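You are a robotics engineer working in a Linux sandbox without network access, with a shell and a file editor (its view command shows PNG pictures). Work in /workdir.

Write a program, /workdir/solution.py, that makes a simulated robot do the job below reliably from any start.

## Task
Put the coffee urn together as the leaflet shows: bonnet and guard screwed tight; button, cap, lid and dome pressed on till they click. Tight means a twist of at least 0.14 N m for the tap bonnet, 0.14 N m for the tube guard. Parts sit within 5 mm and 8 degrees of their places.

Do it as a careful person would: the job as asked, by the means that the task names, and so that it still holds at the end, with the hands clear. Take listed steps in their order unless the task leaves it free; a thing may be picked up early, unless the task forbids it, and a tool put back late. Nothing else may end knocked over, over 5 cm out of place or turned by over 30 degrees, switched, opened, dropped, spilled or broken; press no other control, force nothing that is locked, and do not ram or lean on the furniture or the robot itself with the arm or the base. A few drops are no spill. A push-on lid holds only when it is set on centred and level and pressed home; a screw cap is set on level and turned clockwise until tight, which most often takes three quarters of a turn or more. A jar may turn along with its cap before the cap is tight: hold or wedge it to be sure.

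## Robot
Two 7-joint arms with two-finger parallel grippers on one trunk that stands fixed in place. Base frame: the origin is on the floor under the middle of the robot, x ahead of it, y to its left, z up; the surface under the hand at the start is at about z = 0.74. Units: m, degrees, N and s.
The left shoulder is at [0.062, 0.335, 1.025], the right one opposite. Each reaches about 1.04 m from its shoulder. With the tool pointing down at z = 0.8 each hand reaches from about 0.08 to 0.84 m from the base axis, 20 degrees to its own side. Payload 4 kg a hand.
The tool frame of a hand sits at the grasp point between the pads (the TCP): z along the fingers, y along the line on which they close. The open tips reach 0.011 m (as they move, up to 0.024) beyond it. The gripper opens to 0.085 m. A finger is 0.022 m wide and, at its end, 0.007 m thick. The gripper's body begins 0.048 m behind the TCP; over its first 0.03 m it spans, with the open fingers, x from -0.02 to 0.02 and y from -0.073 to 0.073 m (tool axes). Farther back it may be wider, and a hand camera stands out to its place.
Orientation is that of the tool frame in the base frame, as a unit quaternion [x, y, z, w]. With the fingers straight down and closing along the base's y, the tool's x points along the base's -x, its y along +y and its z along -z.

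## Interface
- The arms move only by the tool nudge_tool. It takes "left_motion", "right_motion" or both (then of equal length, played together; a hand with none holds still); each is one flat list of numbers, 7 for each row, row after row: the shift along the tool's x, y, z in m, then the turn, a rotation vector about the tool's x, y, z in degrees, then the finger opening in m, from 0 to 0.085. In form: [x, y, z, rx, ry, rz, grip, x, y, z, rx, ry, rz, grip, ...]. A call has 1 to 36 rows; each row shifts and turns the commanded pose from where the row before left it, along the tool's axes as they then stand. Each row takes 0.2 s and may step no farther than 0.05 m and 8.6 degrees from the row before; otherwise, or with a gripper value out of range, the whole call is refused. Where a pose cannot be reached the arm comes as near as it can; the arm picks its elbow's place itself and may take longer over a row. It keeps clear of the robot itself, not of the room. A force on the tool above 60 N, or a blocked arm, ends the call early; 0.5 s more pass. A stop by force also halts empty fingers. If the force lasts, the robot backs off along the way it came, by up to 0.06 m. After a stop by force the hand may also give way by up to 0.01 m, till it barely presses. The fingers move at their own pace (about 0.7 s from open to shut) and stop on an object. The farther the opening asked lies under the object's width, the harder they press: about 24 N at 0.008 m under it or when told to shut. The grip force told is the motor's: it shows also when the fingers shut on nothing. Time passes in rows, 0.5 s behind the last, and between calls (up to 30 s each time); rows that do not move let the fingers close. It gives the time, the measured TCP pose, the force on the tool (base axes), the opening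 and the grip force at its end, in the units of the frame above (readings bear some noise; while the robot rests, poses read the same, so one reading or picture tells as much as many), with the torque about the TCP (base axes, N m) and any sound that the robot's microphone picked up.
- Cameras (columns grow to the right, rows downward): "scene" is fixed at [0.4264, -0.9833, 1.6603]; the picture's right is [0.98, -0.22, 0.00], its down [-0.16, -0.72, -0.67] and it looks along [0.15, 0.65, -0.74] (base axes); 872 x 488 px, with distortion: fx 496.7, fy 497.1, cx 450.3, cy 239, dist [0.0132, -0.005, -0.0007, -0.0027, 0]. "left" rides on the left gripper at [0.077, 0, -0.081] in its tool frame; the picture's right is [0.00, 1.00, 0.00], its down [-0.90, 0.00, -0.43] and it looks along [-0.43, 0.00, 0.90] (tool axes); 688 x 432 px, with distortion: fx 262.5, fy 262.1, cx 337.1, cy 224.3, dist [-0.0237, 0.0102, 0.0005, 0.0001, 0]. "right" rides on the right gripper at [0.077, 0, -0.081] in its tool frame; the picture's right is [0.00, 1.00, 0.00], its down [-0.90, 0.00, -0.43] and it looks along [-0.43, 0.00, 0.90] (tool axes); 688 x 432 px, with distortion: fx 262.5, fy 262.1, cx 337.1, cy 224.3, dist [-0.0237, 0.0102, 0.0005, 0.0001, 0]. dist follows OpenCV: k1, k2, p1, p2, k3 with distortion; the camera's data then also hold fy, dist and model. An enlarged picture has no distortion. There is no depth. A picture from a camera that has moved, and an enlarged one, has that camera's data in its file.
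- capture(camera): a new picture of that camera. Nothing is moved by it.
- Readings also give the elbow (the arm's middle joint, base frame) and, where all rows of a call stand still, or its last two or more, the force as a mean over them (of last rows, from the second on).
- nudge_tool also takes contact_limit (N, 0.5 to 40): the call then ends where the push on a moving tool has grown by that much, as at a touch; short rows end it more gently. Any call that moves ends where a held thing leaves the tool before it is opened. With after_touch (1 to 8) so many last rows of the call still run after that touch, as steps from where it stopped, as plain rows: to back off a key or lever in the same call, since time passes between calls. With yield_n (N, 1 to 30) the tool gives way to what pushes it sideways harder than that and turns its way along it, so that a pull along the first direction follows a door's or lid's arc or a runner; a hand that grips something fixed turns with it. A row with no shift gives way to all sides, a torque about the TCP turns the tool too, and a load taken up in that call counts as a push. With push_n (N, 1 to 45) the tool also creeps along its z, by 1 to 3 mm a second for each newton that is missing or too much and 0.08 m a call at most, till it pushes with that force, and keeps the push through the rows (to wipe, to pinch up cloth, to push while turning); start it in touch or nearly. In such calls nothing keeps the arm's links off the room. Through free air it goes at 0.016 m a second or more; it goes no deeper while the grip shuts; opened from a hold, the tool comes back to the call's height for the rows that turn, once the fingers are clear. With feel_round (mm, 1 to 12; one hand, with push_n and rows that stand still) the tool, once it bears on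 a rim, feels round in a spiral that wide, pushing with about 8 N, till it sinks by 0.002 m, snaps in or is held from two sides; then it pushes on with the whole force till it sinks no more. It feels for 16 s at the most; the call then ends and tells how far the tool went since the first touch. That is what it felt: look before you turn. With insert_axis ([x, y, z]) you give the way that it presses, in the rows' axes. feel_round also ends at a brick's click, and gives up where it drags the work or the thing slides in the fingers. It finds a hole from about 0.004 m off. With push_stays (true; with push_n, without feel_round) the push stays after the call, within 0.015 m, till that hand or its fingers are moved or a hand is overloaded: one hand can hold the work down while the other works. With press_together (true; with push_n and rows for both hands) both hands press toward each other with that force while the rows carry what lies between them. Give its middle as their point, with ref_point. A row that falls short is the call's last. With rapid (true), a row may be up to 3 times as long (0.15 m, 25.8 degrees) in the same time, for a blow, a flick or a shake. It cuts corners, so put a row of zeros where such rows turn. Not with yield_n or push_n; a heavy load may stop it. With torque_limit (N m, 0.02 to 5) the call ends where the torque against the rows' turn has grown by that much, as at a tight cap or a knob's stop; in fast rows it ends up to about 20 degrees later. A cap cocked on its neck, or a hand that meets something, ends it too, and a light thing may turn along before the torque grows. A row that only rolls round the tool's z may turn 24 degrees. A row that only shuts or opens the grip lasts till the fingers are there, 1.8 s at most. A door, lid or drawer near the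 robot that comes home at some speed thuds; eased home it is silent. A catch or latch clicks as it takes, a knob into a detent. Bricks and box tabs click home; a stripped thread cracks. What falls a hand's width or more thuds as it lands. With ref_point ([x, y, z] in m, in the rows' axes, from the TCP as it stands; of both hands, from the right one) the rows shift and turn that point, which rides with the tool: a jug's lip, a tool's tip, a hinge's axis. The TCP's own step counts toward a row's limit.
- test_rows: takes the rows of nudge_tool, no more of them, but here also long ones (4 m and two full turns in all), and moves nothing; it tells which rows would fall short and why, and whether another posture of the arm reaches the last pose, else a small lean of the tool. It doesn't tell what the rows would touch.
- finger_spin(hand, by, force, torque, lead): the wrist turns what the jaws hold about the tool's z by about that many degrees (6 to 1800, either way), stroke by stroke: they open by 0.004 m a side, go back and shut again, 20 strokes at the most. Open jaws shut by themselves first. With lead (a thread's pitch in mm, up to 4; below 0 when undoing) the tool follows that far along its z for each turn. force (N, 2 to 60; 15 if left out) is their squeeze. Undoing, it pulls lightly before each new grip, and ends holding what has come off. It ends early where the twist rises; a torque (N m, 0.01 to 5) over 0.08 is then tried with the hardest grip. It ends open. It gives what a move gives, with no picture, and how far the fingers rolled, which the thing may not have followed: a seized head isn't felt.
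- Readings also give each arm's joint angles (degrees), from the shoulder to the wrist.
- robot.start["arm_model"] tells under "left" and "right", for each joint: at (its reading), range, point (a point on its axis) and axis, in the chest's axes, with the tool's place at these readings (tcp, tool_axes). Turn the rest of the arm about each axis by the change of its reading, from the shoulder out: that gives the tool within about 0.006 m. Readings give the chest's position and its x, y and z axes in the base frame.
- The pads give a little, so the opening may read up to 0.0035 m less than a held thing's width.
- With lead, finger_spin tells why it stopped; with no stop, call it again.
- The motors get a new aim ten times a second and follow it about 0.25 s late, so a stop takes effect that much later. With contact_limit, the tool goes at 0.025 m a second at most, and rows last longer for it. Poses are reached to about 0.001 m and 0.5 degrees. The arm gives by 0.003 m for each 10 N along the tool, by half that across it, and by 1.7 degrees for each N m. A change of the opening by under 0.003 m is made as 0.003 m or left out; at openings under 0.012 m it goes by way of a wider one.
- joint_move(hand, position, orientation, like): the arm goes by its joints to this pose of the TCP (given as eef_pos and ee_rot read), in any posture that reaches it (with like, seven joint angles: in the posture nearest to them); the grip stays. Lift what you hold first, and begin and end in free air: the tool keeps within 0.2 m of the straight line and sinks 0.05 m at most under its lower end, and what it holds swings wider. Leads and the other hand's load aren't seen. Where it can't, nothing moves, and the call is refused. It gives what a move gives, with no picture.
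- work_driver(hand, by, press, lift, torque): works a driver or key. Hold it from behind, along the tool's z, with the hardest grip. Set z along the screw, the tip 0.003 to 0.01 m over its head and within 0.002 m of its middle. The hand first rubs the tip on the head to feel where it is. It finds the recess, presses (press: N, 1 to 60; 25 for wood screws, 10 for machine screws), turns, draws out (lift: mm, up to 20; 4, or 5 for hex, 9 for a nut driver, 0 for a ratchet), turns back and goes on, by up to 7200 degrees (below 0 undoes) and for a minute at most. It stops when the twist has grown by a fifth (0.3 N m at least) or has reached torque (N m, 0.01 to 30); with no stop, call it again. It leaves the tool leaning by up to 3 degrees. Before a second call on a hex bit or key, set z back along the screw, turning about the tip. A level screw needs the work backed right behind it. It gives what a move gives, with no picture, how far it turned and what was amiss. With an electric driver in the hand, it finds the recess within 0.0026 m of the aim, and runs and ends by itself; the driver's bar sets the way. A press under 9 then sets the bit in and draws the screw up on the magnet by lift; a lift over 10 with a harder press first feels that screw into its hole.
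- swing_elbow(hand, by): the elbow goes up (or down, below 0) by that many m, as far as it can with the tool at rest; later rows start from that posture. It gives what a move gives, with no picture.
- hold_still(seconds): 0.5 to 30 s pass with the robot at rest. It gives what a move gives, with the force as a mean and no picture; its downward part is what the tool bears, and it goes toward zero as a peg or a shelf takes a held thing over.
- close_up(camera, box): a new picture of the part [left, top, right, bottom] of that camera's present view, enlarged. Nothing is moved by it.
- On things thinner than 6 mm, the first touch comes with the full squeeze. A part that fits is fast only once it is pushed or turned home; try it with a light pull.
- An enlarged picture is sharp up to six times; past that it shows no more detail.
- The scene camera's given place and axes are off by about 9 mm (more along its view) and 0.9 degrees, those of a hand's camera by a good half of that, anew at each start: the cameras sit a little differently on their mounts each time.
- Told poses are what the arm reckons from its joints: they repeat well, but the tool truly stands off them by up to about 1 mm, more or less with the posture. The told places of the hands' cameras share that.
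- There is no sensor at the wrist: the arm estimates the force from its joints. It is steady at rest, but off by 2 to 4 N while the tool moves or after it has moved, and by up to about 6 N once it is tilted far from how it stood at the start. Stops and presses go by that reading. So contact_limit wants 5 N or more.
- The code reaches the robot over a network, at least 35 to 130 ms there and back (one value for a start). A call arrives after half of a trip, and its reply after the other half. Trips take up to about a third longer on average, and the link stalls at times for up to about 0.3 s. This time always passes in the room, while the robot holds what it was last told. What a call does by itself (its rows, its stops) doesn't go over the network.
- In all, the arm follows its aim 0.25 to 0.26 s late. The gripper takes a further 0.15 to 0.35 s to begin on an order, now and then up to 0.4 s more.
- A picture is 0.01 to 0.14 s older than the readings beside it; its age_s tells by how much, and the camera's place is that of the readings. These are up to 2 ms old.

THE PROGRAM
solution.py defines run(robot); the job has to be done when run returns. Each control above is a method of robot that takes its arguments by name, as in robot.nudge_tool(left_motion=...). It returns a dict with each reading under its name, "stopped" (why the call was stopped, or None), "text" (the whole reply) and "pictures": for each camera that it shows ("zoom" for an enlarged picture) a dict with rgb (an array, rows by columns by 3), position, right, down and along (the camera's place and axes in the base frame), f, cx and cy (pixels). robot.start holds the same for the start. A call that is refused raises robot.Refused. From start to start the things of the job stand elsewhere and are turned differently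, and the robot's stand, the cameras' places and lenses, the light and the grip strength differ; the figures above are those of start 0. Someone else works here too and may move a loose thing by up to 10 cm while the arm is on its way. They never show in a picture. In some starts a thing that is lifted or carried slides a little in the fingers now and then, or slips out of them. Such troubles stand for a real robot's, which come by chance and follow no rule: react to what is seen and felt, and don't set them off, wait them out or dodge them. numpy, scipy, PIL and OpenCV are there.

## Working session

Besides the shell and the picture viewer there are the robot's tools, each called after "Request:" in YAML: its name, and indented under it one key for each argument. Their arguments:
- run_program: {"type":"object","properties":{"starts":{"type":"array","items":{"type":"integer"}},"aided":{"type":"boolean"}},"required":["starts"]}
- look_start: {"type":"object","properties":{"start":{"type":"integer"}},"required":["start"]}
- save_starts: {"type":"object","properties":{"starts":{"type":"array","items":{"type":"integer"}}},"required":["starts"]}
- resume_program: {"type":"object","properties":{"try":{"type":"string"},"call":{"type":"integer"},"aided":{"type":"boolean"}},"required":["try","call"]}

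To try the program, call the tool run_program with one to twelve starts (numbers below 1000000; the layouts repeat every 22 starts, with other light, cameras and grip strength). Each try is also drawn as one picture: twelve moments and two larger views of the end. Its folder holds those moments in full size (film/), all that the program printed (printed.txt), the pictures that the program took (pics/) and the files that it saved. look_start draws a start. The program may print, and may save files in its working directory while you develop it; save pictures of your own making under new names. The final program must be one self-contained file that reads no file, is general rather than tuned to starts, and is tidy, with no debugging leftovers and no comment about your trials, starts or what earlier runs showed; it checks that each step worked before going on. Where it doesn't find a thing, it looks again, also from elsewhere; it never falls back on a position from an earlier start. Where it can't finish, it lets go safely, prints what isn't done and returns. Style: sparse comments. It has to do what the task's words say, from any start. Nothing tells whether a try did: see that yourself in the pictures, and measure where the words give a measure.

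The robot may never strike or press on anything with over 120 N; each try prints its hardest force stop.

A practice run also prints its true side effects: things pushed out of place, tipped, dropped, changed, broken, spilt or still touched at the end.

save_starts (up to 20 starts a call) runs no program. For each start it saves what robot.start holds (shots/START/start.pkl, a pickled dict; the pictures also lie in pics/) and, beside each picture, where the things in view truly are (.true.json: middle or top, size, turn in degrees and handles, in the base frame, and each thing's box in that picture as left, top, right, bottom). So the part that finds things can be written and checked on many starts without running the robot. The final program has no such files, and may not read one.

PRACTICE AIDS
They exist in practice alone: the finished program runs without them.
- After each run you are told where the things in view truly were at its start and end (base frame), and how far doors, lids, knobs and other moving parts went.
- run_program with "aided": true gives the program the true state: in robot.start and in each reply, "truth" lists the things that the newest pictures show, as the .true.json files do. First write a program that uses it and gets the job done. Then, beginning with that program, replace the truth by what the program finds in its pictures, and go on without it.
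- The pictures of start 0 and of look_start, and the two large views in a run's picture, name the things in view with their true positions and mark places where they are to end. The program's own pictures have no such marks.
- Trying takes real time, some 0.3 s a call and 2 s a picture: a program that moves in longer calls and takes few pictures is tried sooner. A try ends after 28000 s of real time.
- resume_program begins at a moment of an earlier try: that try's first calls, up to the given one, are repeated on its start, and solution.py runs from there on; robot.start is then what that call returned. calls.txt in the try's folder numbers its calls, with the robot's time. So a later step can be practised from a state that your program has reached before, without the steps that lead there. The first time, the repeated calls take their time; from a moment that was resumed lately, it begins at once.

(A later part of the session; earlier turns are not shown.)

Request:
run_program:
  starts: [66,67,68,69,70,71,72,73]
  aided: true

```text
start 66: the program ran to its end; ended at 1715 s after 1256 calls; force stops 1, the hardest at 64 N; side effects: none; picture: runs/033_start66/film.png
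truly, at the start (base frame, m): urn body middle [0.642, -0.22, 0.842], turned 96.0 degrees; tap plunger middle [0.48, 0.033, 0.765], turned -32.0 degrees; sight tube middle [0.741, -0.58, 0.787], turned -103.0 degrees; pump stem middle [0.544, -0.442, 0.804], turned 113.0 degrees; spacer sleeve middle [0.525, -0.592, 0.75], turned 69.0 degrees; coffee basket middle [0.711, 0.007, 0.76], turned -75.0 degrees; spreader plate middle [0.751, 0.188, 0.749], turned 33.0 degrees; tap bonnet middle [0.659, -0.413, 0.747], turned -20.0 degrees; tap button middle [0.518, -0.501, 0.749], turned 1.0 degrees; tube guard middle [0.429, -0.183, 0.752], turned 114.0 degrees; guard cap middle [0.425, -0.385, 0.747], turned 116.0 degrees; urn lid middle [0.51, 0.166, 0.76], turned 10.0 degrees; lid dome middle [0.531, -0.017, 0.754], turned 85.0 degrees
truly, at the end (base frame, m): urn body middle [0.606, -0.136, 0.857], turned 51.0 degrees; tap plunger middle [0.688, -0.08, 0.922], turned 37.0 degrees; sight tube middle [0.624, -0.081, 0.892], turned -122.0 degrees; pump stem middle [0.551, -0.136, 0.827], turned -156.0 degrees; coffee basket middle [0.533, -0.113, 0.828], turned -137.0 degrees; spreader plate middle [0.514, -0.09, 0.831], turned 43.0 degrees; tap button middle [0.672, -0.061, 0.924], turned 33.0 degrees; tube guard middle [0.624, -0.08, 0.894], turned -154.0 degrees; guard cap middle [0.597, -0.046, 0.9], turned -138.0 degrees; urn lid middle [0.497, -0.072, 0.843], turned 24.0 degrees; lid dome middle [0.412, -0.419, 0.754], turned 108.0 degrees
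Trying again: the guard slipped out of the fingers.
Trying again: the sleeve slipped out of the fingers.
Trying again: the spreader slipped out of the fingers.
Trying again: the dome is not where it was.
Trying again: the dome does not click.
Trying again: the dome does not click.
Trying again: the dome does not click.
Trying again: the dome does not click.
Trying again: the dome does not click.
Trying again: the right hand was held up on its way.
Trying again: the urn is not where it was.
Trying again: the urn is not to be seen.
Trying again: the urn is not to be seen.
Trying again: the urn is not to be seen.
Trying again: the urn is not to be seen.
Stopping: the dome could not be fitted.
Not done: dome.
calls 1256, robot time 1715, cpu 146, mem 372 MB

start 67: the program ran to its end; ended at 1206 s after 807 calls; force stops 0; side effects: none; picture: runs/033_start67/film.png
truly, at the start (base frame, m): urn body middle [0.686, -0.174, 0.842], turned -83.0 degrees; tap plunger middle [0.754, -0.346, 0.765], turned 158.0 degrees; sight tube middle [0.603, -0.343, 0.787], turned -104.0 degrees; pump stem middle [0.501, -0.365, 0.804], turned 14.0 degrees; spacer sleeve middle [0.707, -0.366, 0.75], turned 68.0 degrees; coffee basket middle [0.674, 0.106, 0.76], turned -102.0 degrees; spreader plate middle [0.923, 0.215, 0.749], turned 113.0 degrees; tap bonnet middle [0.624, -0.457, 0.747], turned 44.0 degrees; tap button middle [0.476, -0.187, 0.749], turned -148.0 degrees; tube guard middle [0.522, 0.04, 0.752], turned 176.0 degrees; guard cap middle [0.683, -0.432, 0.747], turned 123.0 degrees; urn lid middle [0.613, 0.353, 0.76], turned -44.0 degrees; lid dome middle [0.653, -0.017, 0.754], turned 62.0 degrees; tube holder middle [0.603, -0.343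, 0.751], turned -104.0 degrees
truly, at the end (base frame, m): urn body middle [0.683, -0.175, 0.842], turned -84.0 degrees; tap plunger middle [0.565, -0.188, 0.843], turned 160.0 degrees; sight tube middle [0.625, -0.182, 0.878], turned -87.0 degrees; pump stem middle [0.736, -0.169, 0.872], turned -28.0 degrees; spacer sleeve middle [0.736, -0.17, 0.871], turned -50.0 degrees; coffee basket middle [0.736, -0.168, 0.901], turned -141.0 degrees; spreader plate middle [0.736, -0.169, 0.93], turned -29.0 degrees; tap bonnet middle [0.565, -0.189, 0.843], turned 104.0 degrees; tap button middle [0.565, -0.188, 0.867], turned -166.0 degrees; tube guard middle [0.625, -0.182, 0.88], turned 59.0 degrees; guard cap middle [0.625, -0.182, 0.924], turned 147.0 degrees; urn lid middle [0.736, -0.169, 0.958], turned -122.0 degrees; lid dome middle [0.736, -0.169, 0.983], turned 92.0 degrees; tube holder middle [0.603, -0.343, 0.751], turned -104.0 degrees
Trying again: the sleeve is not where it was.
The urn is together.
calls 807, robot time 1206, cpu 101, mem 386 MB

start 68: the program ran to its end; ended at 1085 s after 744 calls; force stops 0; side effects: none; picture: runs/033_start68/film.png
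truly, at the start (base frame, m): urn body middle [0.595, -0.092, 0.842], turned -81.0 degrees; tap plunger middle [0.506, -0.265, 0.765], turned -104.0 degrees; sight tube middle [0.602, -0.303, 0.787], turned -81.0 degrees; pump stem middle [0.449, -0.518, 0.804], turned 118.0 degrees; spacer sleeve middle [0.388, -0.155, 0.75], turned -118.0 degrees; coffee basket middle [0.649, 0.12, 0.76], turned 5.0 degrees; spreader plate middle [0.675, 0.386, 0.749], turned -153.0 degrees; tap bonnet middle [0.576, -0.375, 0.747], turned -142.0 degrees; tap button middle [0.401, -0.307, 0.749], turned 23.0 degrees; tube guard middle [0.541, 0.111, 0.752], turned 88.0 degrees; guard cap middle [0.596, -0.436, 0.747], turned 119.0 degrees; urn lid middle [0.472, 0.396, 0.76], turned -68.0 degrees; lid dome middle [0.381, 0.036, 0.754], turned -62.0 degrees; tube holder middle [0.602, -0.303, 0.751], turned -81.0 degrees
truly, at the end (base frame, m): urn body middle [0.592, -0.095, 0.842], turned -82.0 degrees; tap plunger middle [0.474, -0.11, 0.843], turned -73.0 degrees; sight tube middle [0.534, -0.103, 0.878], turned -70.0 degrees; spacer sleeve middle [0.645, -0.088, 0.871], turned -47.0 degrees; coffee basket middle [0.645, -0.087, 0.901], turned 49.0 degrees; spreader plate middle [0.644, -0.088, 0.93], turned -134.0 degrees; tap bonnet middle [0.474, -0.11, 0.843], turned -106.0 degrees; tap button middle [0.474, -0.11, 0.867], turned 76.0 degrees; tube guard middle [0.534, -0.102, 0.88], turned 13.0 degrees; guard cap middle [0.534, -0.102, 0.924], turned 157.0 degrees; urn lid middle [0.645, -0.088, 0.958], turned -38.0 degrees; lid dome middle [0.645, -0.088, 0.983], turned -178.0 degrees; tube holder middle [0.602, -0.303, 0.751], turned -81.0 degrees
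Trying again: the sight tube slipped out of the fingers.
The urn is together.
calls 744, robot time 1085, cpu 97, mem 376 MB

start 69: the program ran to its end; ended at 1125 s after 785 calls; force stops 0; side effects: none; picture: runs/033_start69/film.png
truly, at the start (base frame, m): urn body middle [0.532, -0.239, 0.842], turned -85.0 degrees; tap plunger middle [0.659, -0.461, 0.765], turned 127.0 degrees; sight tube middle [0.539, -0.494, 0.787], turned -60.0 degrees; pump stem middle [0.679, -0.396, 0.804], turned 102.0 degrees; spacer sleeve middle [0.477, -0.499, 0.75], turned 100.0 degrees; coffee basket middle [0.656, -0.034, 0.76], turned 91.0 degrees; spreader plate middle [0.77, 0.191, 0.749], turned 168.0 degrees; tap bonnet middle [0.403, -0.579, 0.747], turned 156.0 degrees; tap button middle [0.545, -0.574, 0.749], turned -117.0 degrees; tube guard middle [0.402, -0.441, 0.752], turned -111.0 degrees; guard cap middle [0.465, -0.612, 0.747], turned 54.0 degrees; urn lid middle [0.452, 0.139, 0.76], turned -125.0 degrees; lid dome middle [0.431, -0.051, 0.754], turned -57.0 degrees; tube holder middle [0.539, -0.494, 0.751], turned -60.0 degrees
truly, at the end (base frame, m): urn body middle [0.529, -0.239, 0.842], turned -87.0 degrees; sight tube middle [0.471, -0.243, 0.878], turned -30.0 degrees; spacer sleeve middle [0.582, -0.237, 0.871], turned 129.0 degrees; coffee basket middle [0.583, -0.237, 0.901], turned 77.0 degrees; spreader plate middle [0.583, -0.236, 0.93], turned 179.0 degrees; tap bonnet middle [0.41, -0.246, 0.843], turned -98.0 degrees; tap button middle [0.41, -0.246, 0.867], turned -79.0 degrees; tube guard middle [0.47, -0.243, 0.88], turned 116.0 degrees; guard cap middle [0.47, -0.243, 0.924], turned 102.0 degrees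; urn lid middle [0.582, -0.236, 0.958], turned -151.0 degrees; lid dome middle [0.582, -0.236, 0.983], turned -84.0 degrees; tube holder middle [0.539, -0.494, 0.751], turned -60.0 degrees
Trying again: the fingers missed the bonnet.
Trying again: the bonnet is not where it was.
Trying again: the spreader slipped out of the fingers.
The urn is together.
calls 785, robot time 1125, cpu 98, mem 385 MB

start 70: the program ran to its end; ended at 1070 s after 741 calls; force stops 0; side effects: none; picture: runs/033_start70/film.png
truly, at the start (base frame, m): urn body middle [0.58, -0.05, 0.842], turned -90.0 degrees; tap plunger middle [0.389, 0.062, 0.765], turned -100.0 degrees; sight tube middle [0.668, -0.364, 0.787], turned -68.0 degrees; pump stem middle [0.565, -0.242, 0.804], turned 37.0 degrees; spacer sleeve middle [0.461, -0.388, 0.75], turned 93.0 degrees; coffee basket middle [0.738, 0.172, 0.76], turned 107.0 degrees; spreader plate middle [0.63, 0.359, 0.749], turned 82.0 degrees; tap bonnet middle [0.672, -0.258, 0.747], turned -95.0 degrees; tap button middle [0.455, -0.207, 0.749], turned 115.0 degrees; tube guard middle [0.54, -0.488, 0.752], turned -64.0 degrees; guard cap middle [0.542, -0.355, 0.747], turned -140.0 degrees; urn lid middle [0.472, 0.292, 0.76], turned 177.0 degrees; lid dome middle [0.387, -0.094, 0.754], turned -17.0 degrees; tube holder middle [0.668, -0.364, 0.751], turned -68.0 degrees
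truly, at the end (base frame, m): urn body middle [0.575, -0.055, 0.842], turned -94.0 degrees; tap plunger middle [0.456, -0.047, 0.843], turned -118.0 degrees; sight tube middle [0.517, -0.051, 0.878], turned -66.0 degrees; pump stem middle [0.628, -0.059, 0.872], turned 22.0 degrees; spacer sleeve middle [0.628, -0.059, 0.871], turned -117.0 degrees; coffee basket middle [0.629, -0.059, 0.901], turned 40.0 degrees; spreader plate middle [0.628, -0.059, 0.93], turned -14.0 degrees; tap bonnet middle [0.456, -0.047, 0.843], turned -68.0 degrees; tap button middle [0.456, -0.047, 0.867], turned 130.0 degrees; tube guard middle [0.516, -0.051, 0.88], turned 135.0 degrees; guard cap middle [0.516, -0.051, 0.924], turned -105.0 degrees; urn lid middle [0.628, -0.059, 0.958], turned -138.0 degrees; lid dome middle [0.628, -0.059, 0.983], turned -74.0 degrees; tube holder middle [0.668, -0.364, 0.751], turned -68.0 degrees
The urn is together.
calls 741, robot time 1070, cpu 94, mem 374 MB

start 71: the program ran to its end; ended at 1132 s after 779 calls; force stops 0; side effects: none; picture: runs/033_start71/film.png
truly, at the start (base frame, m): urn body middle [0.62, -0.09, 0.842], turned 94.0 degrees; tap plunger middle [0.542, -0.329, 0.765], turned 26.0 degrees; sight tube middle [0.542, -0.409, 0.787], turned -93.0 degrees; pump stem middle [0.406, -0.103, 0.804], turned -109.0 degrees; spacer sleeve middle [0.684, -0.4, 0.75], turned 133.0 degrees; coffee basket middle [0.629, 0.135, 0.76], turned -122.0 degrees; spreader plate middle [0.666, 0.332, 0.749], turned 14.0 degrees; tap bonnet middle [0.475, -0.258, 0.747], turned 10.0 degrees; tap button middle [0.681, -0.477, 0.749], turned 141.0 degrees; tube guard middle [0.646, -0.344, 0.752], turned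 -95.0 degrees; guard cap middle [0.416, -0.196, 0.747], turned -68.0 degrees; urn lid middle [0.414, 0.317, 0.76], turned 141.0 degrees; lid dome middle [0.435, 0.057, 0.754], turned -10.0 degrees; tube holder middle [0.542, -0.409, 0.751], turned -93.0 degrees
truly, at the end (base frame, m): urn body middle [0.621, -0.089, 0.842], turned 95.0 degrees; tap plunger middle [0.739, -0.079, 0.843], turned -43.0 degrees; sight tube middle [0.68, -0.084, 0.878], turned -17.0 degrees; pump stem middle [0.568, -0.093, 0.872], turned -134.0 degrees; coffee basket middle [0.569, -0.093, 0.901], turned 163.0 degrees; spreader plate middle [0.568, -0.093, 0.93], turned 27.0 degrees; tap bonnet middle [0.739, -0.079, 0.843], turned 125.0 degrees; tap button middle [0.739, -0.079, 0.867], turned -155.0 degrees; tube guard middle [0.68, -0.084, 0.88], turned -9.0 degrees; guard cap middle [0.68, -0.084, 0.924], turned 37.0 degrees; urn lid middle [0.568, -0.094, 0.958], turned -150.0 degrees; lid dome middle [0.568, -0.094, 0.983], turned -31.0 degrees; tube holder middle [0.542, -0.409, 0.751], turned -93.0 degrees
The urn is together.
calls 779, robot time 1132, cpu 95, mem 383 MB

start 72: the program ran to its end; ended at 1107 s after 764 calls; force stops 0; side effects: none; picture: runs/033_start72/film.png
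truly, at the start (base frame, m): urn body middle [0.62, -0.262, 0.842], turned -96.0 degrees; tap plunger middle [0.493, -0.434, 0.765], turned -37.0 degrees; sight tube middle [0.683, -0.552, 0.787], turned -106.0 degrees; pump stem middle [0.441, -0.387, 0.804], turned 98.0 degrees; spacer sleeve middle [0.412, -0.288, 0.75], turned 168.0 degrees; coffee basket middle [0.612, -0.031, 0.76], turned -78.0 degrees; spreader plate middle [0.635, 0.173, 0.749], turned -52.0 degrees; tap bonnet middle [0.644, -0.624, 0.747], turned -172.0 degrees; tap button middle [0.729, -0.48, 0.749], turned -160.0 degrees; tube guard middle [0.49, -0.677, 0.752], turned 124.0 degrees; guard cap middle [0.567, -0.527, 0.747], turned -72.0 degrees; urn lid middle [0.455, 0.188, 0.76], turned 86.0 degrees; lid dome middle [0.377, -0.069, 0.754], turned -177.0 degrees; tube holder middle [0.683, -0.552, 0.751], turned -106.0 degrees
truly, at the end (base frame, m): urn body middle [0.617, -0.263, 0.842], turned -97.0 degrees; tap plunger middle [0.499, -0.249, 0.843], turned 10.0 degrees; sight tube middle [0.559, -0.256, 0.878], turned -78.0 degrees; pump stem middle [0.669, -0.269, 0.872], turned 39.0 degrees; spacer sleeve middle [0.67, -0.269, 0.871], turned 90.0 degrees; coffee basket middle [0.67, -0.269, 0.901], turned -105.0 degrees; spreader plate middle [0.67, -0.269, 0.93], turned -105.0 degrees; tap bonnet middle [0.499, -0.249, 0.843], turned -115.0 degrees; tap button middle [0.499, -0.249, 0.867], turned -92.0 degrees; tube guard middle [0.559, -0.256, 0.88], turned 115.0 degrees; guard cap middle [0.559, -0.256, 0.924], turned -42.0 degrees; urn lid middle [0.67, -0.269, 0.958], turned 45.0 degrees; lid dome middle [0.67, -0.269, 0.983], turned 43.0 degrees
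The urn is together.
calls 764, robot time 1107, cpu 98, mem 379 MB

start 73: the program ran to its end; ended at 1083 s after 739 calls; force stops 0; side effects: none; picture: runs/033_start73/film.png
truly, at the start (base frame, m): urn body middle [0.691, -0.149, 0.842], turned -93.0 degrees; tap plunger middle [0.578, -0.415, 0.765], turned 136.0 degrees; sight tube middle [0.606, -0.497, 0.787], turned -55.0 degrees; pump stem middle [0.504, -0.196, 0.804], turned -146.0 degrees; spacer sleeve middle [0.687, -0.341, 0.75], turned 5.0 degrees; coffee basket middle [0.748, 0.088, 0.76], turned -114.0 degrees; spreader plate middle [0.742, 0.275, 0.749], turned 47.0 degrees; tap bonnet middle [0.493, -0.377, 0.747], turned -151.0 degrees; tap button middle [0.444, -0.216, 0.749], turned 87.0 degrees; tube guard middle [0.451, -0.503, 0.752], turned 20.0 degrees; guard cap middle [0.696, -0.437, 0.747], turned -154.0 degrees; urn lid middle [0.495, 0.234, 0.76], turned -85.0 degrees; lid dome middle [0.623, 0.013, 0.754], turned 101.0 degrees
truly, at the end (base frame, m): urn body middle [0.689, -0.15, 0.842], turned -92.0 degrees; tap plunger middle [0.571, -0.145, 0.843], turned 172.0 degrees; sight tube middle [0.631, -0.148, 0.878], turned -35.0 degrees; pump stem middle [0.743, -0.152, 0.872], turned -89.0 degrees; spacer sleeve middle [0.743, -0.152, 0.871], turned -39.0 degrees; coffee basket middle [0.743, -0.151, 0.901], turned -131.0 degrees; spreader plate middle [0.743, -0.152, 0.93], turned 25.0 degrees; tap bonnet middle [0.571, -0.145, 0.843], turned -103.0 degrees; tap button middle [0.571, -0.145, 0.867], turned 60.0 degrees; tube guard middle [0.631, -0.147, 0.88], turned 123.0 degrees; guard cap middle [0.631, -0.147, 0.924], turned -126.0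 degrees; urn lid middle [0.743, -0.152, 0.958], turned -151.0 degrees; lid dome middle [0.743, -0.152, 0.983], turned 129.0 degrees; tube holder middle [0.606, -0.497, 0.751], turned -55.0 degrees
The urn is together.
calls 739, robot time 1083, cpu 98, mem 385 MB
```

```bash
cd /workdir && awk '/> install dome/{f=1} f{print}' runs/033_start66/log.txt | cut -c1-190 | grep -v "plan\|> locate\|> sight\|> meas" | sed -n 14,120p
```

```text
893 t1296 < search err [-0.5 -0.2  0. ] tilt 0.0/180 cpu0.5
893 t1296 > pick dome
894 t1298     . r  5  [559.9  -6.5 205.6] [81.6  8.1] F [ 0.7  0.5 -0.8] Tz0.08 T7+0.09 w39.9  q26,39,-5 
895 t1300     . r  7  [578.6  20.4  77. ] [34.4  0.2] F [ 1.2  0.8 -1.1] Tz0.09 T7+0.09 w39.9  q37,54,8 
896 t1300   fit fits/151_dome_locate q0.45 shift [ 1.2  0.4 -0.8] turn 0.0
896 t1300 < locate err [0.7 0.3 0. ] tilt 0.0/180 cpu0.1
897 t1301     . r  1  [579.5  20.4  76.4] [34.6  0.2] F [ 0.6  0.5 -1.7] Tz0.10 T7+0.10 w39.9   
898 t1302     . r  2  [580.2  20.7  76. ] [34.6  0.1] F [ 0.4  0.9 -0.7] Tz0.11 T7+0.11 w39.9   
899 t1303     . r  2  [579.8  20.6  76.9] [34.6  0.2] F [1.2 0.7 0.7] Tz0.12 T7+0.12 w39.9   
900 t1304     . r  2  [580.5  19.9  76.2] [34.6  0.1] F [0.5 1.1 1.2] Tz0.11 T7+0.11 w39.9   
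901 t1306     . r  9 c6 [580.8  20.8  33.7] [34.6  0.2] F [ 0.7 -0.3  1.9] Tz0.21 T7+0.21 w39.9   
902 t1308     . r  1  [580.8  20.8  34. ] [34.6  0.2] F [0.6 0.  1.7] Tz0.20 T7+0.20 w28.1   
903 t1310     . r  4  [580.1  19.9  76. ] [34.6  0.1] F [ 0.9  0.7 -0.7] Tz0.17 T7+0.17 w28.1 b42.0  
903 t1310 > insert right dome 
904 t1312     . r  6  [534.7 -51.3 194.4] [28.4  0.7] F [ 1.8  1.6 -0.5] Tz0.16 T7+0.16 w28.1 b160.4 q36,37,10 
905 t1313     . r  5  [ 516.6 -129.9  258.9] [28.6 -0.9] F [ 0.7  2.1 -0.2] Tz0.15 T7+0.14 w28.1 b224.9 q30,28,11 
906 t1315     . r  5  [ 545.  -228.9  307.2] [12.5  0.1] F [0.9 1.8 0. ] Tz0.08 T7+0.08 w28.1 b273.2 q22,26,17 
907 t1315   fit fits/152_dome_measure_load q0.32 shift [ 1.4 -0.8 -1.1] turn 0.4
907 t1315   fit fits/153_dome_measure_load q0.39 shift [-0.8 -0.6  0.6] turn 0.3
907 t1315 < measure_load err [-1.1 -0.7 -3. ] tilt 11.6/179 cpu2.0
908 t1315   fit fits/154_dome_sight q0.69 shift [0.1 0.  1.1] turn 0.0
908 t1315 < sight urn err [-0.3  0.1] 3.4 cpu0.4
909 t1318     . r  3  [ 591.3 -218.6  290.2] [12.5 11.6] F [ 0.3  1.3 -0.3] Tz0.02 T7+0.11 w28.1 b253.1  
910 t1319     . r  2  [ 591.4 -218.3  277.7] [12.5 11.6] F [0.4 1.4 1.3] Tz0.22 T7+0.28 w28.1 b240.6  
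911 t1320     . r  2  [ 589.8 -218.9  278.9] [12.5 11.6] F [1.  1.4 0.2] Tz0.15 T7+0.21 w28.1 b241.8  
912 t1321     . r  2  [ 589.9 -218.8  278.6] [12.5 11.6] F [0.8 1.4 0.1] Tz0.13 T7+0.18 w28.1 b241.5  
913 t1322     . r  2  [ 589.8 -218.8  278. ] [12.5 11.6] F [1.  1.3 0.4] Tz0.16 T7+0.22 w28.1 b240.9  
914 t1323     . r  2  [ 591.1 -218.9  277.3] [12.5 11.6] F [1.  1.3 0.7] Tz0.18 T7+0.24 w28.1 b240.2  
915 t1326     . r  11 c6 [ 590.1 -218.5  270.3] [12.5 11.6] F [1.9 1.7 2.6] Tz0.11 T7+0.17 w28.1 b233.2  stopped in row 9 (right hand): the force on the tool changed by as much as was asked;
916 t1326     . r  1  [ 590.1 -218.5  270.3] [12.5 11.6] F [1.8 1.7 4.1] Tz0.11 T7+0.17 w28.1 b233.2  
917 t1327     . r  1  [ 590.1 -218.5  270.3] [12.5 11.6] F [1.6 1.8 5.8] Tz0.10 T7+0.16 w28.1 b233.2  
918 t1328     . r  1  [ 590.1 -218.6  270.3] [12.5 11.8] F [0.7 1.4 8.6] Tz0.11 T7+0.17 w28.1 b233.2  
919 t1329     . r  1  [ 590.2 -218.6  270.2] [12.5 11.9] F [ 0.2  1.4 10.3] Tz0.11 T7+0.17 w28.1 b233.1  
920 t1329     . r  1  [ 590.2 -218.6  270.2] [12.5 11.9] F [-0.5  1.2 11.6] Tz0.12 T7+0.18 w28.1 b233.1  
921 t1330     . r  1  [ 590.2 -218.6  270.2] [12.5 12. ] F [-1.1  1.3 13.1] Tz0.10 T7+0.16 w28.1 b233.1  
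922 t1331     . r  1  [ 590.2 -218.6  270.2] [12.5 12.1] F [-1.7  0.9 14.5] Tz0.11 T7+0.17 w28.1 b233.1  
923 t1332     . r  1  [ 590.5 -218.6  270.2] [12.5 12.1] F [-3.3 -0.1 17.4] Tz0.14 T7+0.20 w28.1 b233.1  
924 t1332     . r  1  [ 590.4 -218.6  270.2] [12.5 12.1] F [-3.5  0.6 18.7] Tz0.11 T7+0.17 w28.1 b233.1  
925 t1333     . r  1  [ 590.4 -218.7  270.2] [12.5 12.3] F [-3.9  0.5 20.1] Tz0.10 T7+0.16 w28.1 b233.1  
926 t1334     . r  1  [ 590.4 -218.7  270.1] [12.5 12.4] F [-4.2  0.6 21.4] Tz0.11 T7+0.17 w28.1 b233.0  
927 t1335     . r  1  [ 590.4 -218.7  270.1] [12.5 12.5] F [-4.3  0.5 22.6] Tz0.09 T7+0.15 w28.1 b233.0  
928 t1336     . r  1  [ 590.8 -218.7  269.9] [12.6 12.6] F [-4.5  0.4 24.5] Tz0.12 T7+0.19 w28.1 b232.8  
929 t1336     . r  1  [ 590.8 -218.8  269.1] [12.6 12.6] F [-4.5  0.6 23.6] Tz0.12 T7+0.19 w28.1 b232.0  
930 t1337     . r  1  [ 591.3 -218.6  265.2] [12.6 12.5] F [-3.   0.4 22. ] Tz0.16 T7+0.23 w27.7 b228.1  
931 t1338     . r  1  [ 591.5 -218.6  265.2] [12.5 12.5] F [-3.7  0.4 22.7] Tz0.14 T7+0.21 w27.7 b228.1  
932 t1338     . r  1  [ 591.6 -218.5  264.7] [12.6 12.5] F [-3.9  0.2 23.5] Tz0.17 T7+0.24 w27.7 b227.6  
933 t1339     . r  1  [ 591.9 -218.5  263.1] [12.6 12.6] F [-2.7  0.9 23.2] Tz0.15 T7+0.21 w27.7 b226.0  
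934 t1340     . r  1  [ 591.9 -218.5  263. ] [12.5 12.6] F [-3.5  0.7 25.5] Tz0.13 T7+0.18 w27.7 b225.9  
935 t1341     . r  1  [ 591.9 -218.5  262.9] [12.5 12.7] F [-3.7  0.4 26.8] Tz0.14 T7+0.18 w27.7 b225.8  
936 t1342     . r  1  [ 591.9 -218.5  262.9] [12.5 12.7] F [-4.3  0.3 28.5] Tz0.14 T7+0.18 w27.7 b225.8  
937 t1342     . r  1  [ 591.9 -218.5  262.8] [12.5 12.7] F [-4.7  0.6 29.8] Tz0.13 T7+0.18 w27.7 b225.7  
938 t1343     . r  1  [ 592.2 -218.4  262.8] [12.5 12.7] F [-6.  -0.7 31.3] Tz0.14 T7+0.19 w27.7 b225.7  
939 t1344     . r  1  [ 592.  -218.4  262.8] [12.5 12.8] F [-6.2  0.1 34. ] Tz0.11 T7+0.16 w27.7 b225.7  
940 t1345     . r  1  [ 592.  -218.4  262.7] [12.5 12.8] F [-6.4  0.  35.4] Tz0.11 T7+0.16 w27.7 b225.6  
941 t1345     . r  1  [ 592.4 -218.4  262.8] [12.5 12.8] F [-7.7 -0.8 37. ] Tz0.10 T7+0.16 w27.7 b225.7  
942 t1346     . r  1  [ 592.2 -218.4  262.7] [12.5 12.9] F [-7.6 -0.1 38. ] Tz0.08 T7+0.14 w27.7 b225.6  
943 t1347     . r  1  [ 592.2 -218.4  262.7] [12.4 12.9] F [-8.  -0.5 39.5] Tz0.08 T7+0.13 w27.7 b225.6  
944 t1348     . r  1  [ 592.2 -218.4  262.6] [12.4 13. ] F [-8.6 -0.2 42.5] Tz0.07 T7+0.13 w27.7 b225.5  
944 t1348 PRINT Trying again: the dome does not click.
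945 t1350     . r  6  [ 591.4 -218.4  262.8] [12.5 11.6] F [1.6 2.2 1.9] Tz0.08 T7+0.13 w27.7 b225.7 q22,25,16 
945 t1350 > set_down right  
946 t1352     . r  7  [522.5 -78.8 280.2] [-6.6 14.6] F [ 2.2 -0.9  0.8] Tz0.07 T7+0.05 w27.7 b243.2 q48,23,21 
947 t1354     . r  10  [493.7  31.   71.4] [-19.7  11.8] F [1.4 0.1 1.5] Tz0.12 T7+0.13 w27.7 b34.3 q58,46,21 
948 t1354   fit fits/155_dome_measure_load q0.19 shift [-3.   4.   1.1] turn 0.5
948 t1354   fit fits/156_dome_measure_load q0.36 shift [-4.   1.4  0.6] turn 10.5
948 t1354 < measure_load err [ -3.1   1.2 -10.2] tilt 10.5/171 cpu1.9
949 t1357     . r  3  [501.7  28.   65.3] [-19.6   1.4] F [1.7 1.1 0.9] Tz0.09 T7+0.10 w27.7 b29.4  
950 t1358     . r  2  [500.   28.3  65.5] [-19.6   1.4] F [1.7 1.1 0.2] Tz0.07 T7+0.08 w27.7 b29.6  
951 t1360     . r  5 c6 [500.6  28.   41.4] [-19.6   1.4] F [1.3 0.4 0.7] Tz0.14 T7+0.14 w27.7 b5.5  
952 t1362     . r  11 c6 [500.9  28.4  26.1] [-19.6   1.4] F [1.1 0.2 0.9] Tz0.23 T7+0.23 w27.7 b-9.8  
953 t1363     . r  1  [501.1  28.2  27.4] [-19.6   1.4] F [ 1.1  0.2 -0.1] Tz0.19 T7+0.19 w27.7 b-8.5  
953 t1363 > let_go right
954 t1365     . r  1  [501.2  28.2  27.4] [-19.6   1.4] F [ 1.1  0.1 -0.2] Tz0.19 T7+0.19 w38.4 b-8.5  
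955 t1366     . r  4  [500.5  28.5  68.3] [-19.6   1.5] F [ 0.6  0.8 -2.2] Tz0.01 T7+0.02 w38.4   
955 t1366 > pick dome
956 t1368     . r  7  [498.3  29.5  73.2] [25.2  0.8] F [ 0.5 -0.2 -1.3] Tz-0.02 T7-0.02 w41.0  q40,47,2 
957 t1370     . r  7  [496.3  29.6  76.1] [70.2  0.2] F [ 0.5  1.4 -0.6] Tz-0.04 T7-0.04 w41.0  q34,48,-9 
958 t1370   fit fits/157_dome_locate q0.50 shift [ 4.9  0.1 -0.6] turn 0.0
958 t1370 < locate err [0.4 0.9 0. ] tilt 0.0/180 cpu0.1
959 t1371     . r  1  [500.5  30.   76.3] [70.   0.1] F [-0.1  0.6 -0.3] Tz0.00 T7-0.00 w41.0   
960 t1374     . r  9 c6 [500.4  30.1  33.8] [70.   0.1] F [0.8 1.  0.2] Tz0.17 T7+0.17 w41.0   
961 t1376     . r  1  [500.4  30.1  34. ] [70.   0.2] F [0.8 0.9 0.3] Tz0.16 T7+0.16 w27.7   
962 t1377     . r  4  [500.3  29.7  76.4] [70.   0.1] F [ 0.6  0.6 -1.3] Tz0.05 T7+0.05 w27.7 b42.4  
962 t1377 > insert right dome 
963 t1379     . r  6  [494.4 -42.  187.2] [42.9  1.5] F [ 1.1  1.9 -0.6] Tz0.07 T7+0.08 w27.7 b153.2 q30,33,-4 
964 t1381     . r  9  [ 542.9 -216.6  307.6] [-2.7  0.2] F [ 0.8  2.6 -1.5] Tz0.05 T7+0.05 w27.7 b273.6 q19,25,10 
965 t1381   fit fits/158_dome_measure_load q0.32 shift [ 0.  -0.2 -0.5] turn 1.0
965 t1381   fit fits/159_dome_measure_load q0.40 shift [-1.4 -0.   0.8] turn 1.4
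965 t1381 < measure_load err [-1.6  0.4 -3.5] tilt 10.0/179 cpu1.9
966 t1381   fit fits/160_dome_sight q0.68 shift [-0. -0.  1.] turn 0.0
966 t1381 < sight urn err [-0.3  0.1] 3.4 cpu0.3
967 t1385     . r  3  [ 592.1 -218.   290.5] [-2.7 10.3] F [ 0.1  1.5 -0.7] Tz0.00 T7+0.06 w27.7 b253.3  
968 t1386     . r  2  [ 591.7 -218.2  278.3] [-2.7 10.4] F [1.4 0.1 1.9] Tz0.13 T7+0.15 w27.7 b241.1  
969 t1387     . r  2  [ 591.7 -218.2  278.7] [-2.7 10.4] F [1.8 0.6 0.8] Tz0.08 T7+0.12 w27.7 b241.5  
970 t1388     . r  2  [ 591.2 -218.4  278. ] [-2.7 10.4] F [1.2 0.6 1. ] Tz0.11 T7+0.14 w27.7 b240.8  
971 t1390     . r  11 c6 [ 590.1 -218.3  271.3] [-2.7 10.4] F [0.8 0.8 1.6] Tz0.05 T7+0.07 w27.7 b234.1  stopped in row 9 (right hand): the force on the tool changed by as much as was asked;
972 t1391     . r  1  [ 590.1 -218.3  271.3] [-2.7 10.4] F [0.8 0.9 3.3] Tz0.04 T7+0.07 w27.7 b234.1  
973 t1392     . r  1  [ 590.1 -218.3  271.3] [-2.7 10.4] F [0.6 0.6 4.7] Tz0.05 T7+0.08 w27.7 b234.1  
974 t1392     . r  1  [ 590.1 -218.3  271.3] [-2.7 10.4] F [0.2 0.6 7.5] Tz0.05 T7+0.08 w27.7 b234.1  
975 t1393     . r  1  [ 590.1 -218.3  271.3] [-2.7 10.4] F [-0.3  0.5  9.1] Tz0.04 T7+0.07 w27.7 b234.1  
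976 t1394     . r  1  [ 590.3 -218.4  271.2] [-2.7 10.6] F [-0.1  0.4 10.4] Tz0.05 T7+0.08 w27.7 b234.1  
977 t1395     . r  1  [ 591.  -218.6  270.2] [-2.7 10.7] F [-0.3  0.5 11.3] Tz0.06 T7+0.10 w27.7 b233.1  
978 t1395     . r  1  [ 591.1 -218.5  270.2] [-2.7 10.7] F [-1.5  0.3 13.4] Tz0.05 T7+0.09 w27.7 b233.1  
979 t1396     . r  1  [ 591.1 -218.5  270.2] [-2.7 10.8] F [-2.1  0.3 14.8] Tz0.05 T7+0.10 w27.7 b233.1  
980 t1397     . r  1  [ 591.1 -218.5  270.1] [-2.7 10.8] F [-2.7  0.1 16.2] Tz0.06 T7+0.11 w27.7 b233.0  
981 t1398     . r  1  [ 591.1 -218.5  270.1] [-2.7 10.9] F [-3.3  0.1 17.6] Tz0.05 T7+0.10 w27.7 b233.0  
982 t1398     . r  1  [ 591.1 -218.4  270. ] [-2.6 11. ] F [-4.3 -0.5 20.4] Tz0.08 T7+0.12 w27.7 b232.9  
```

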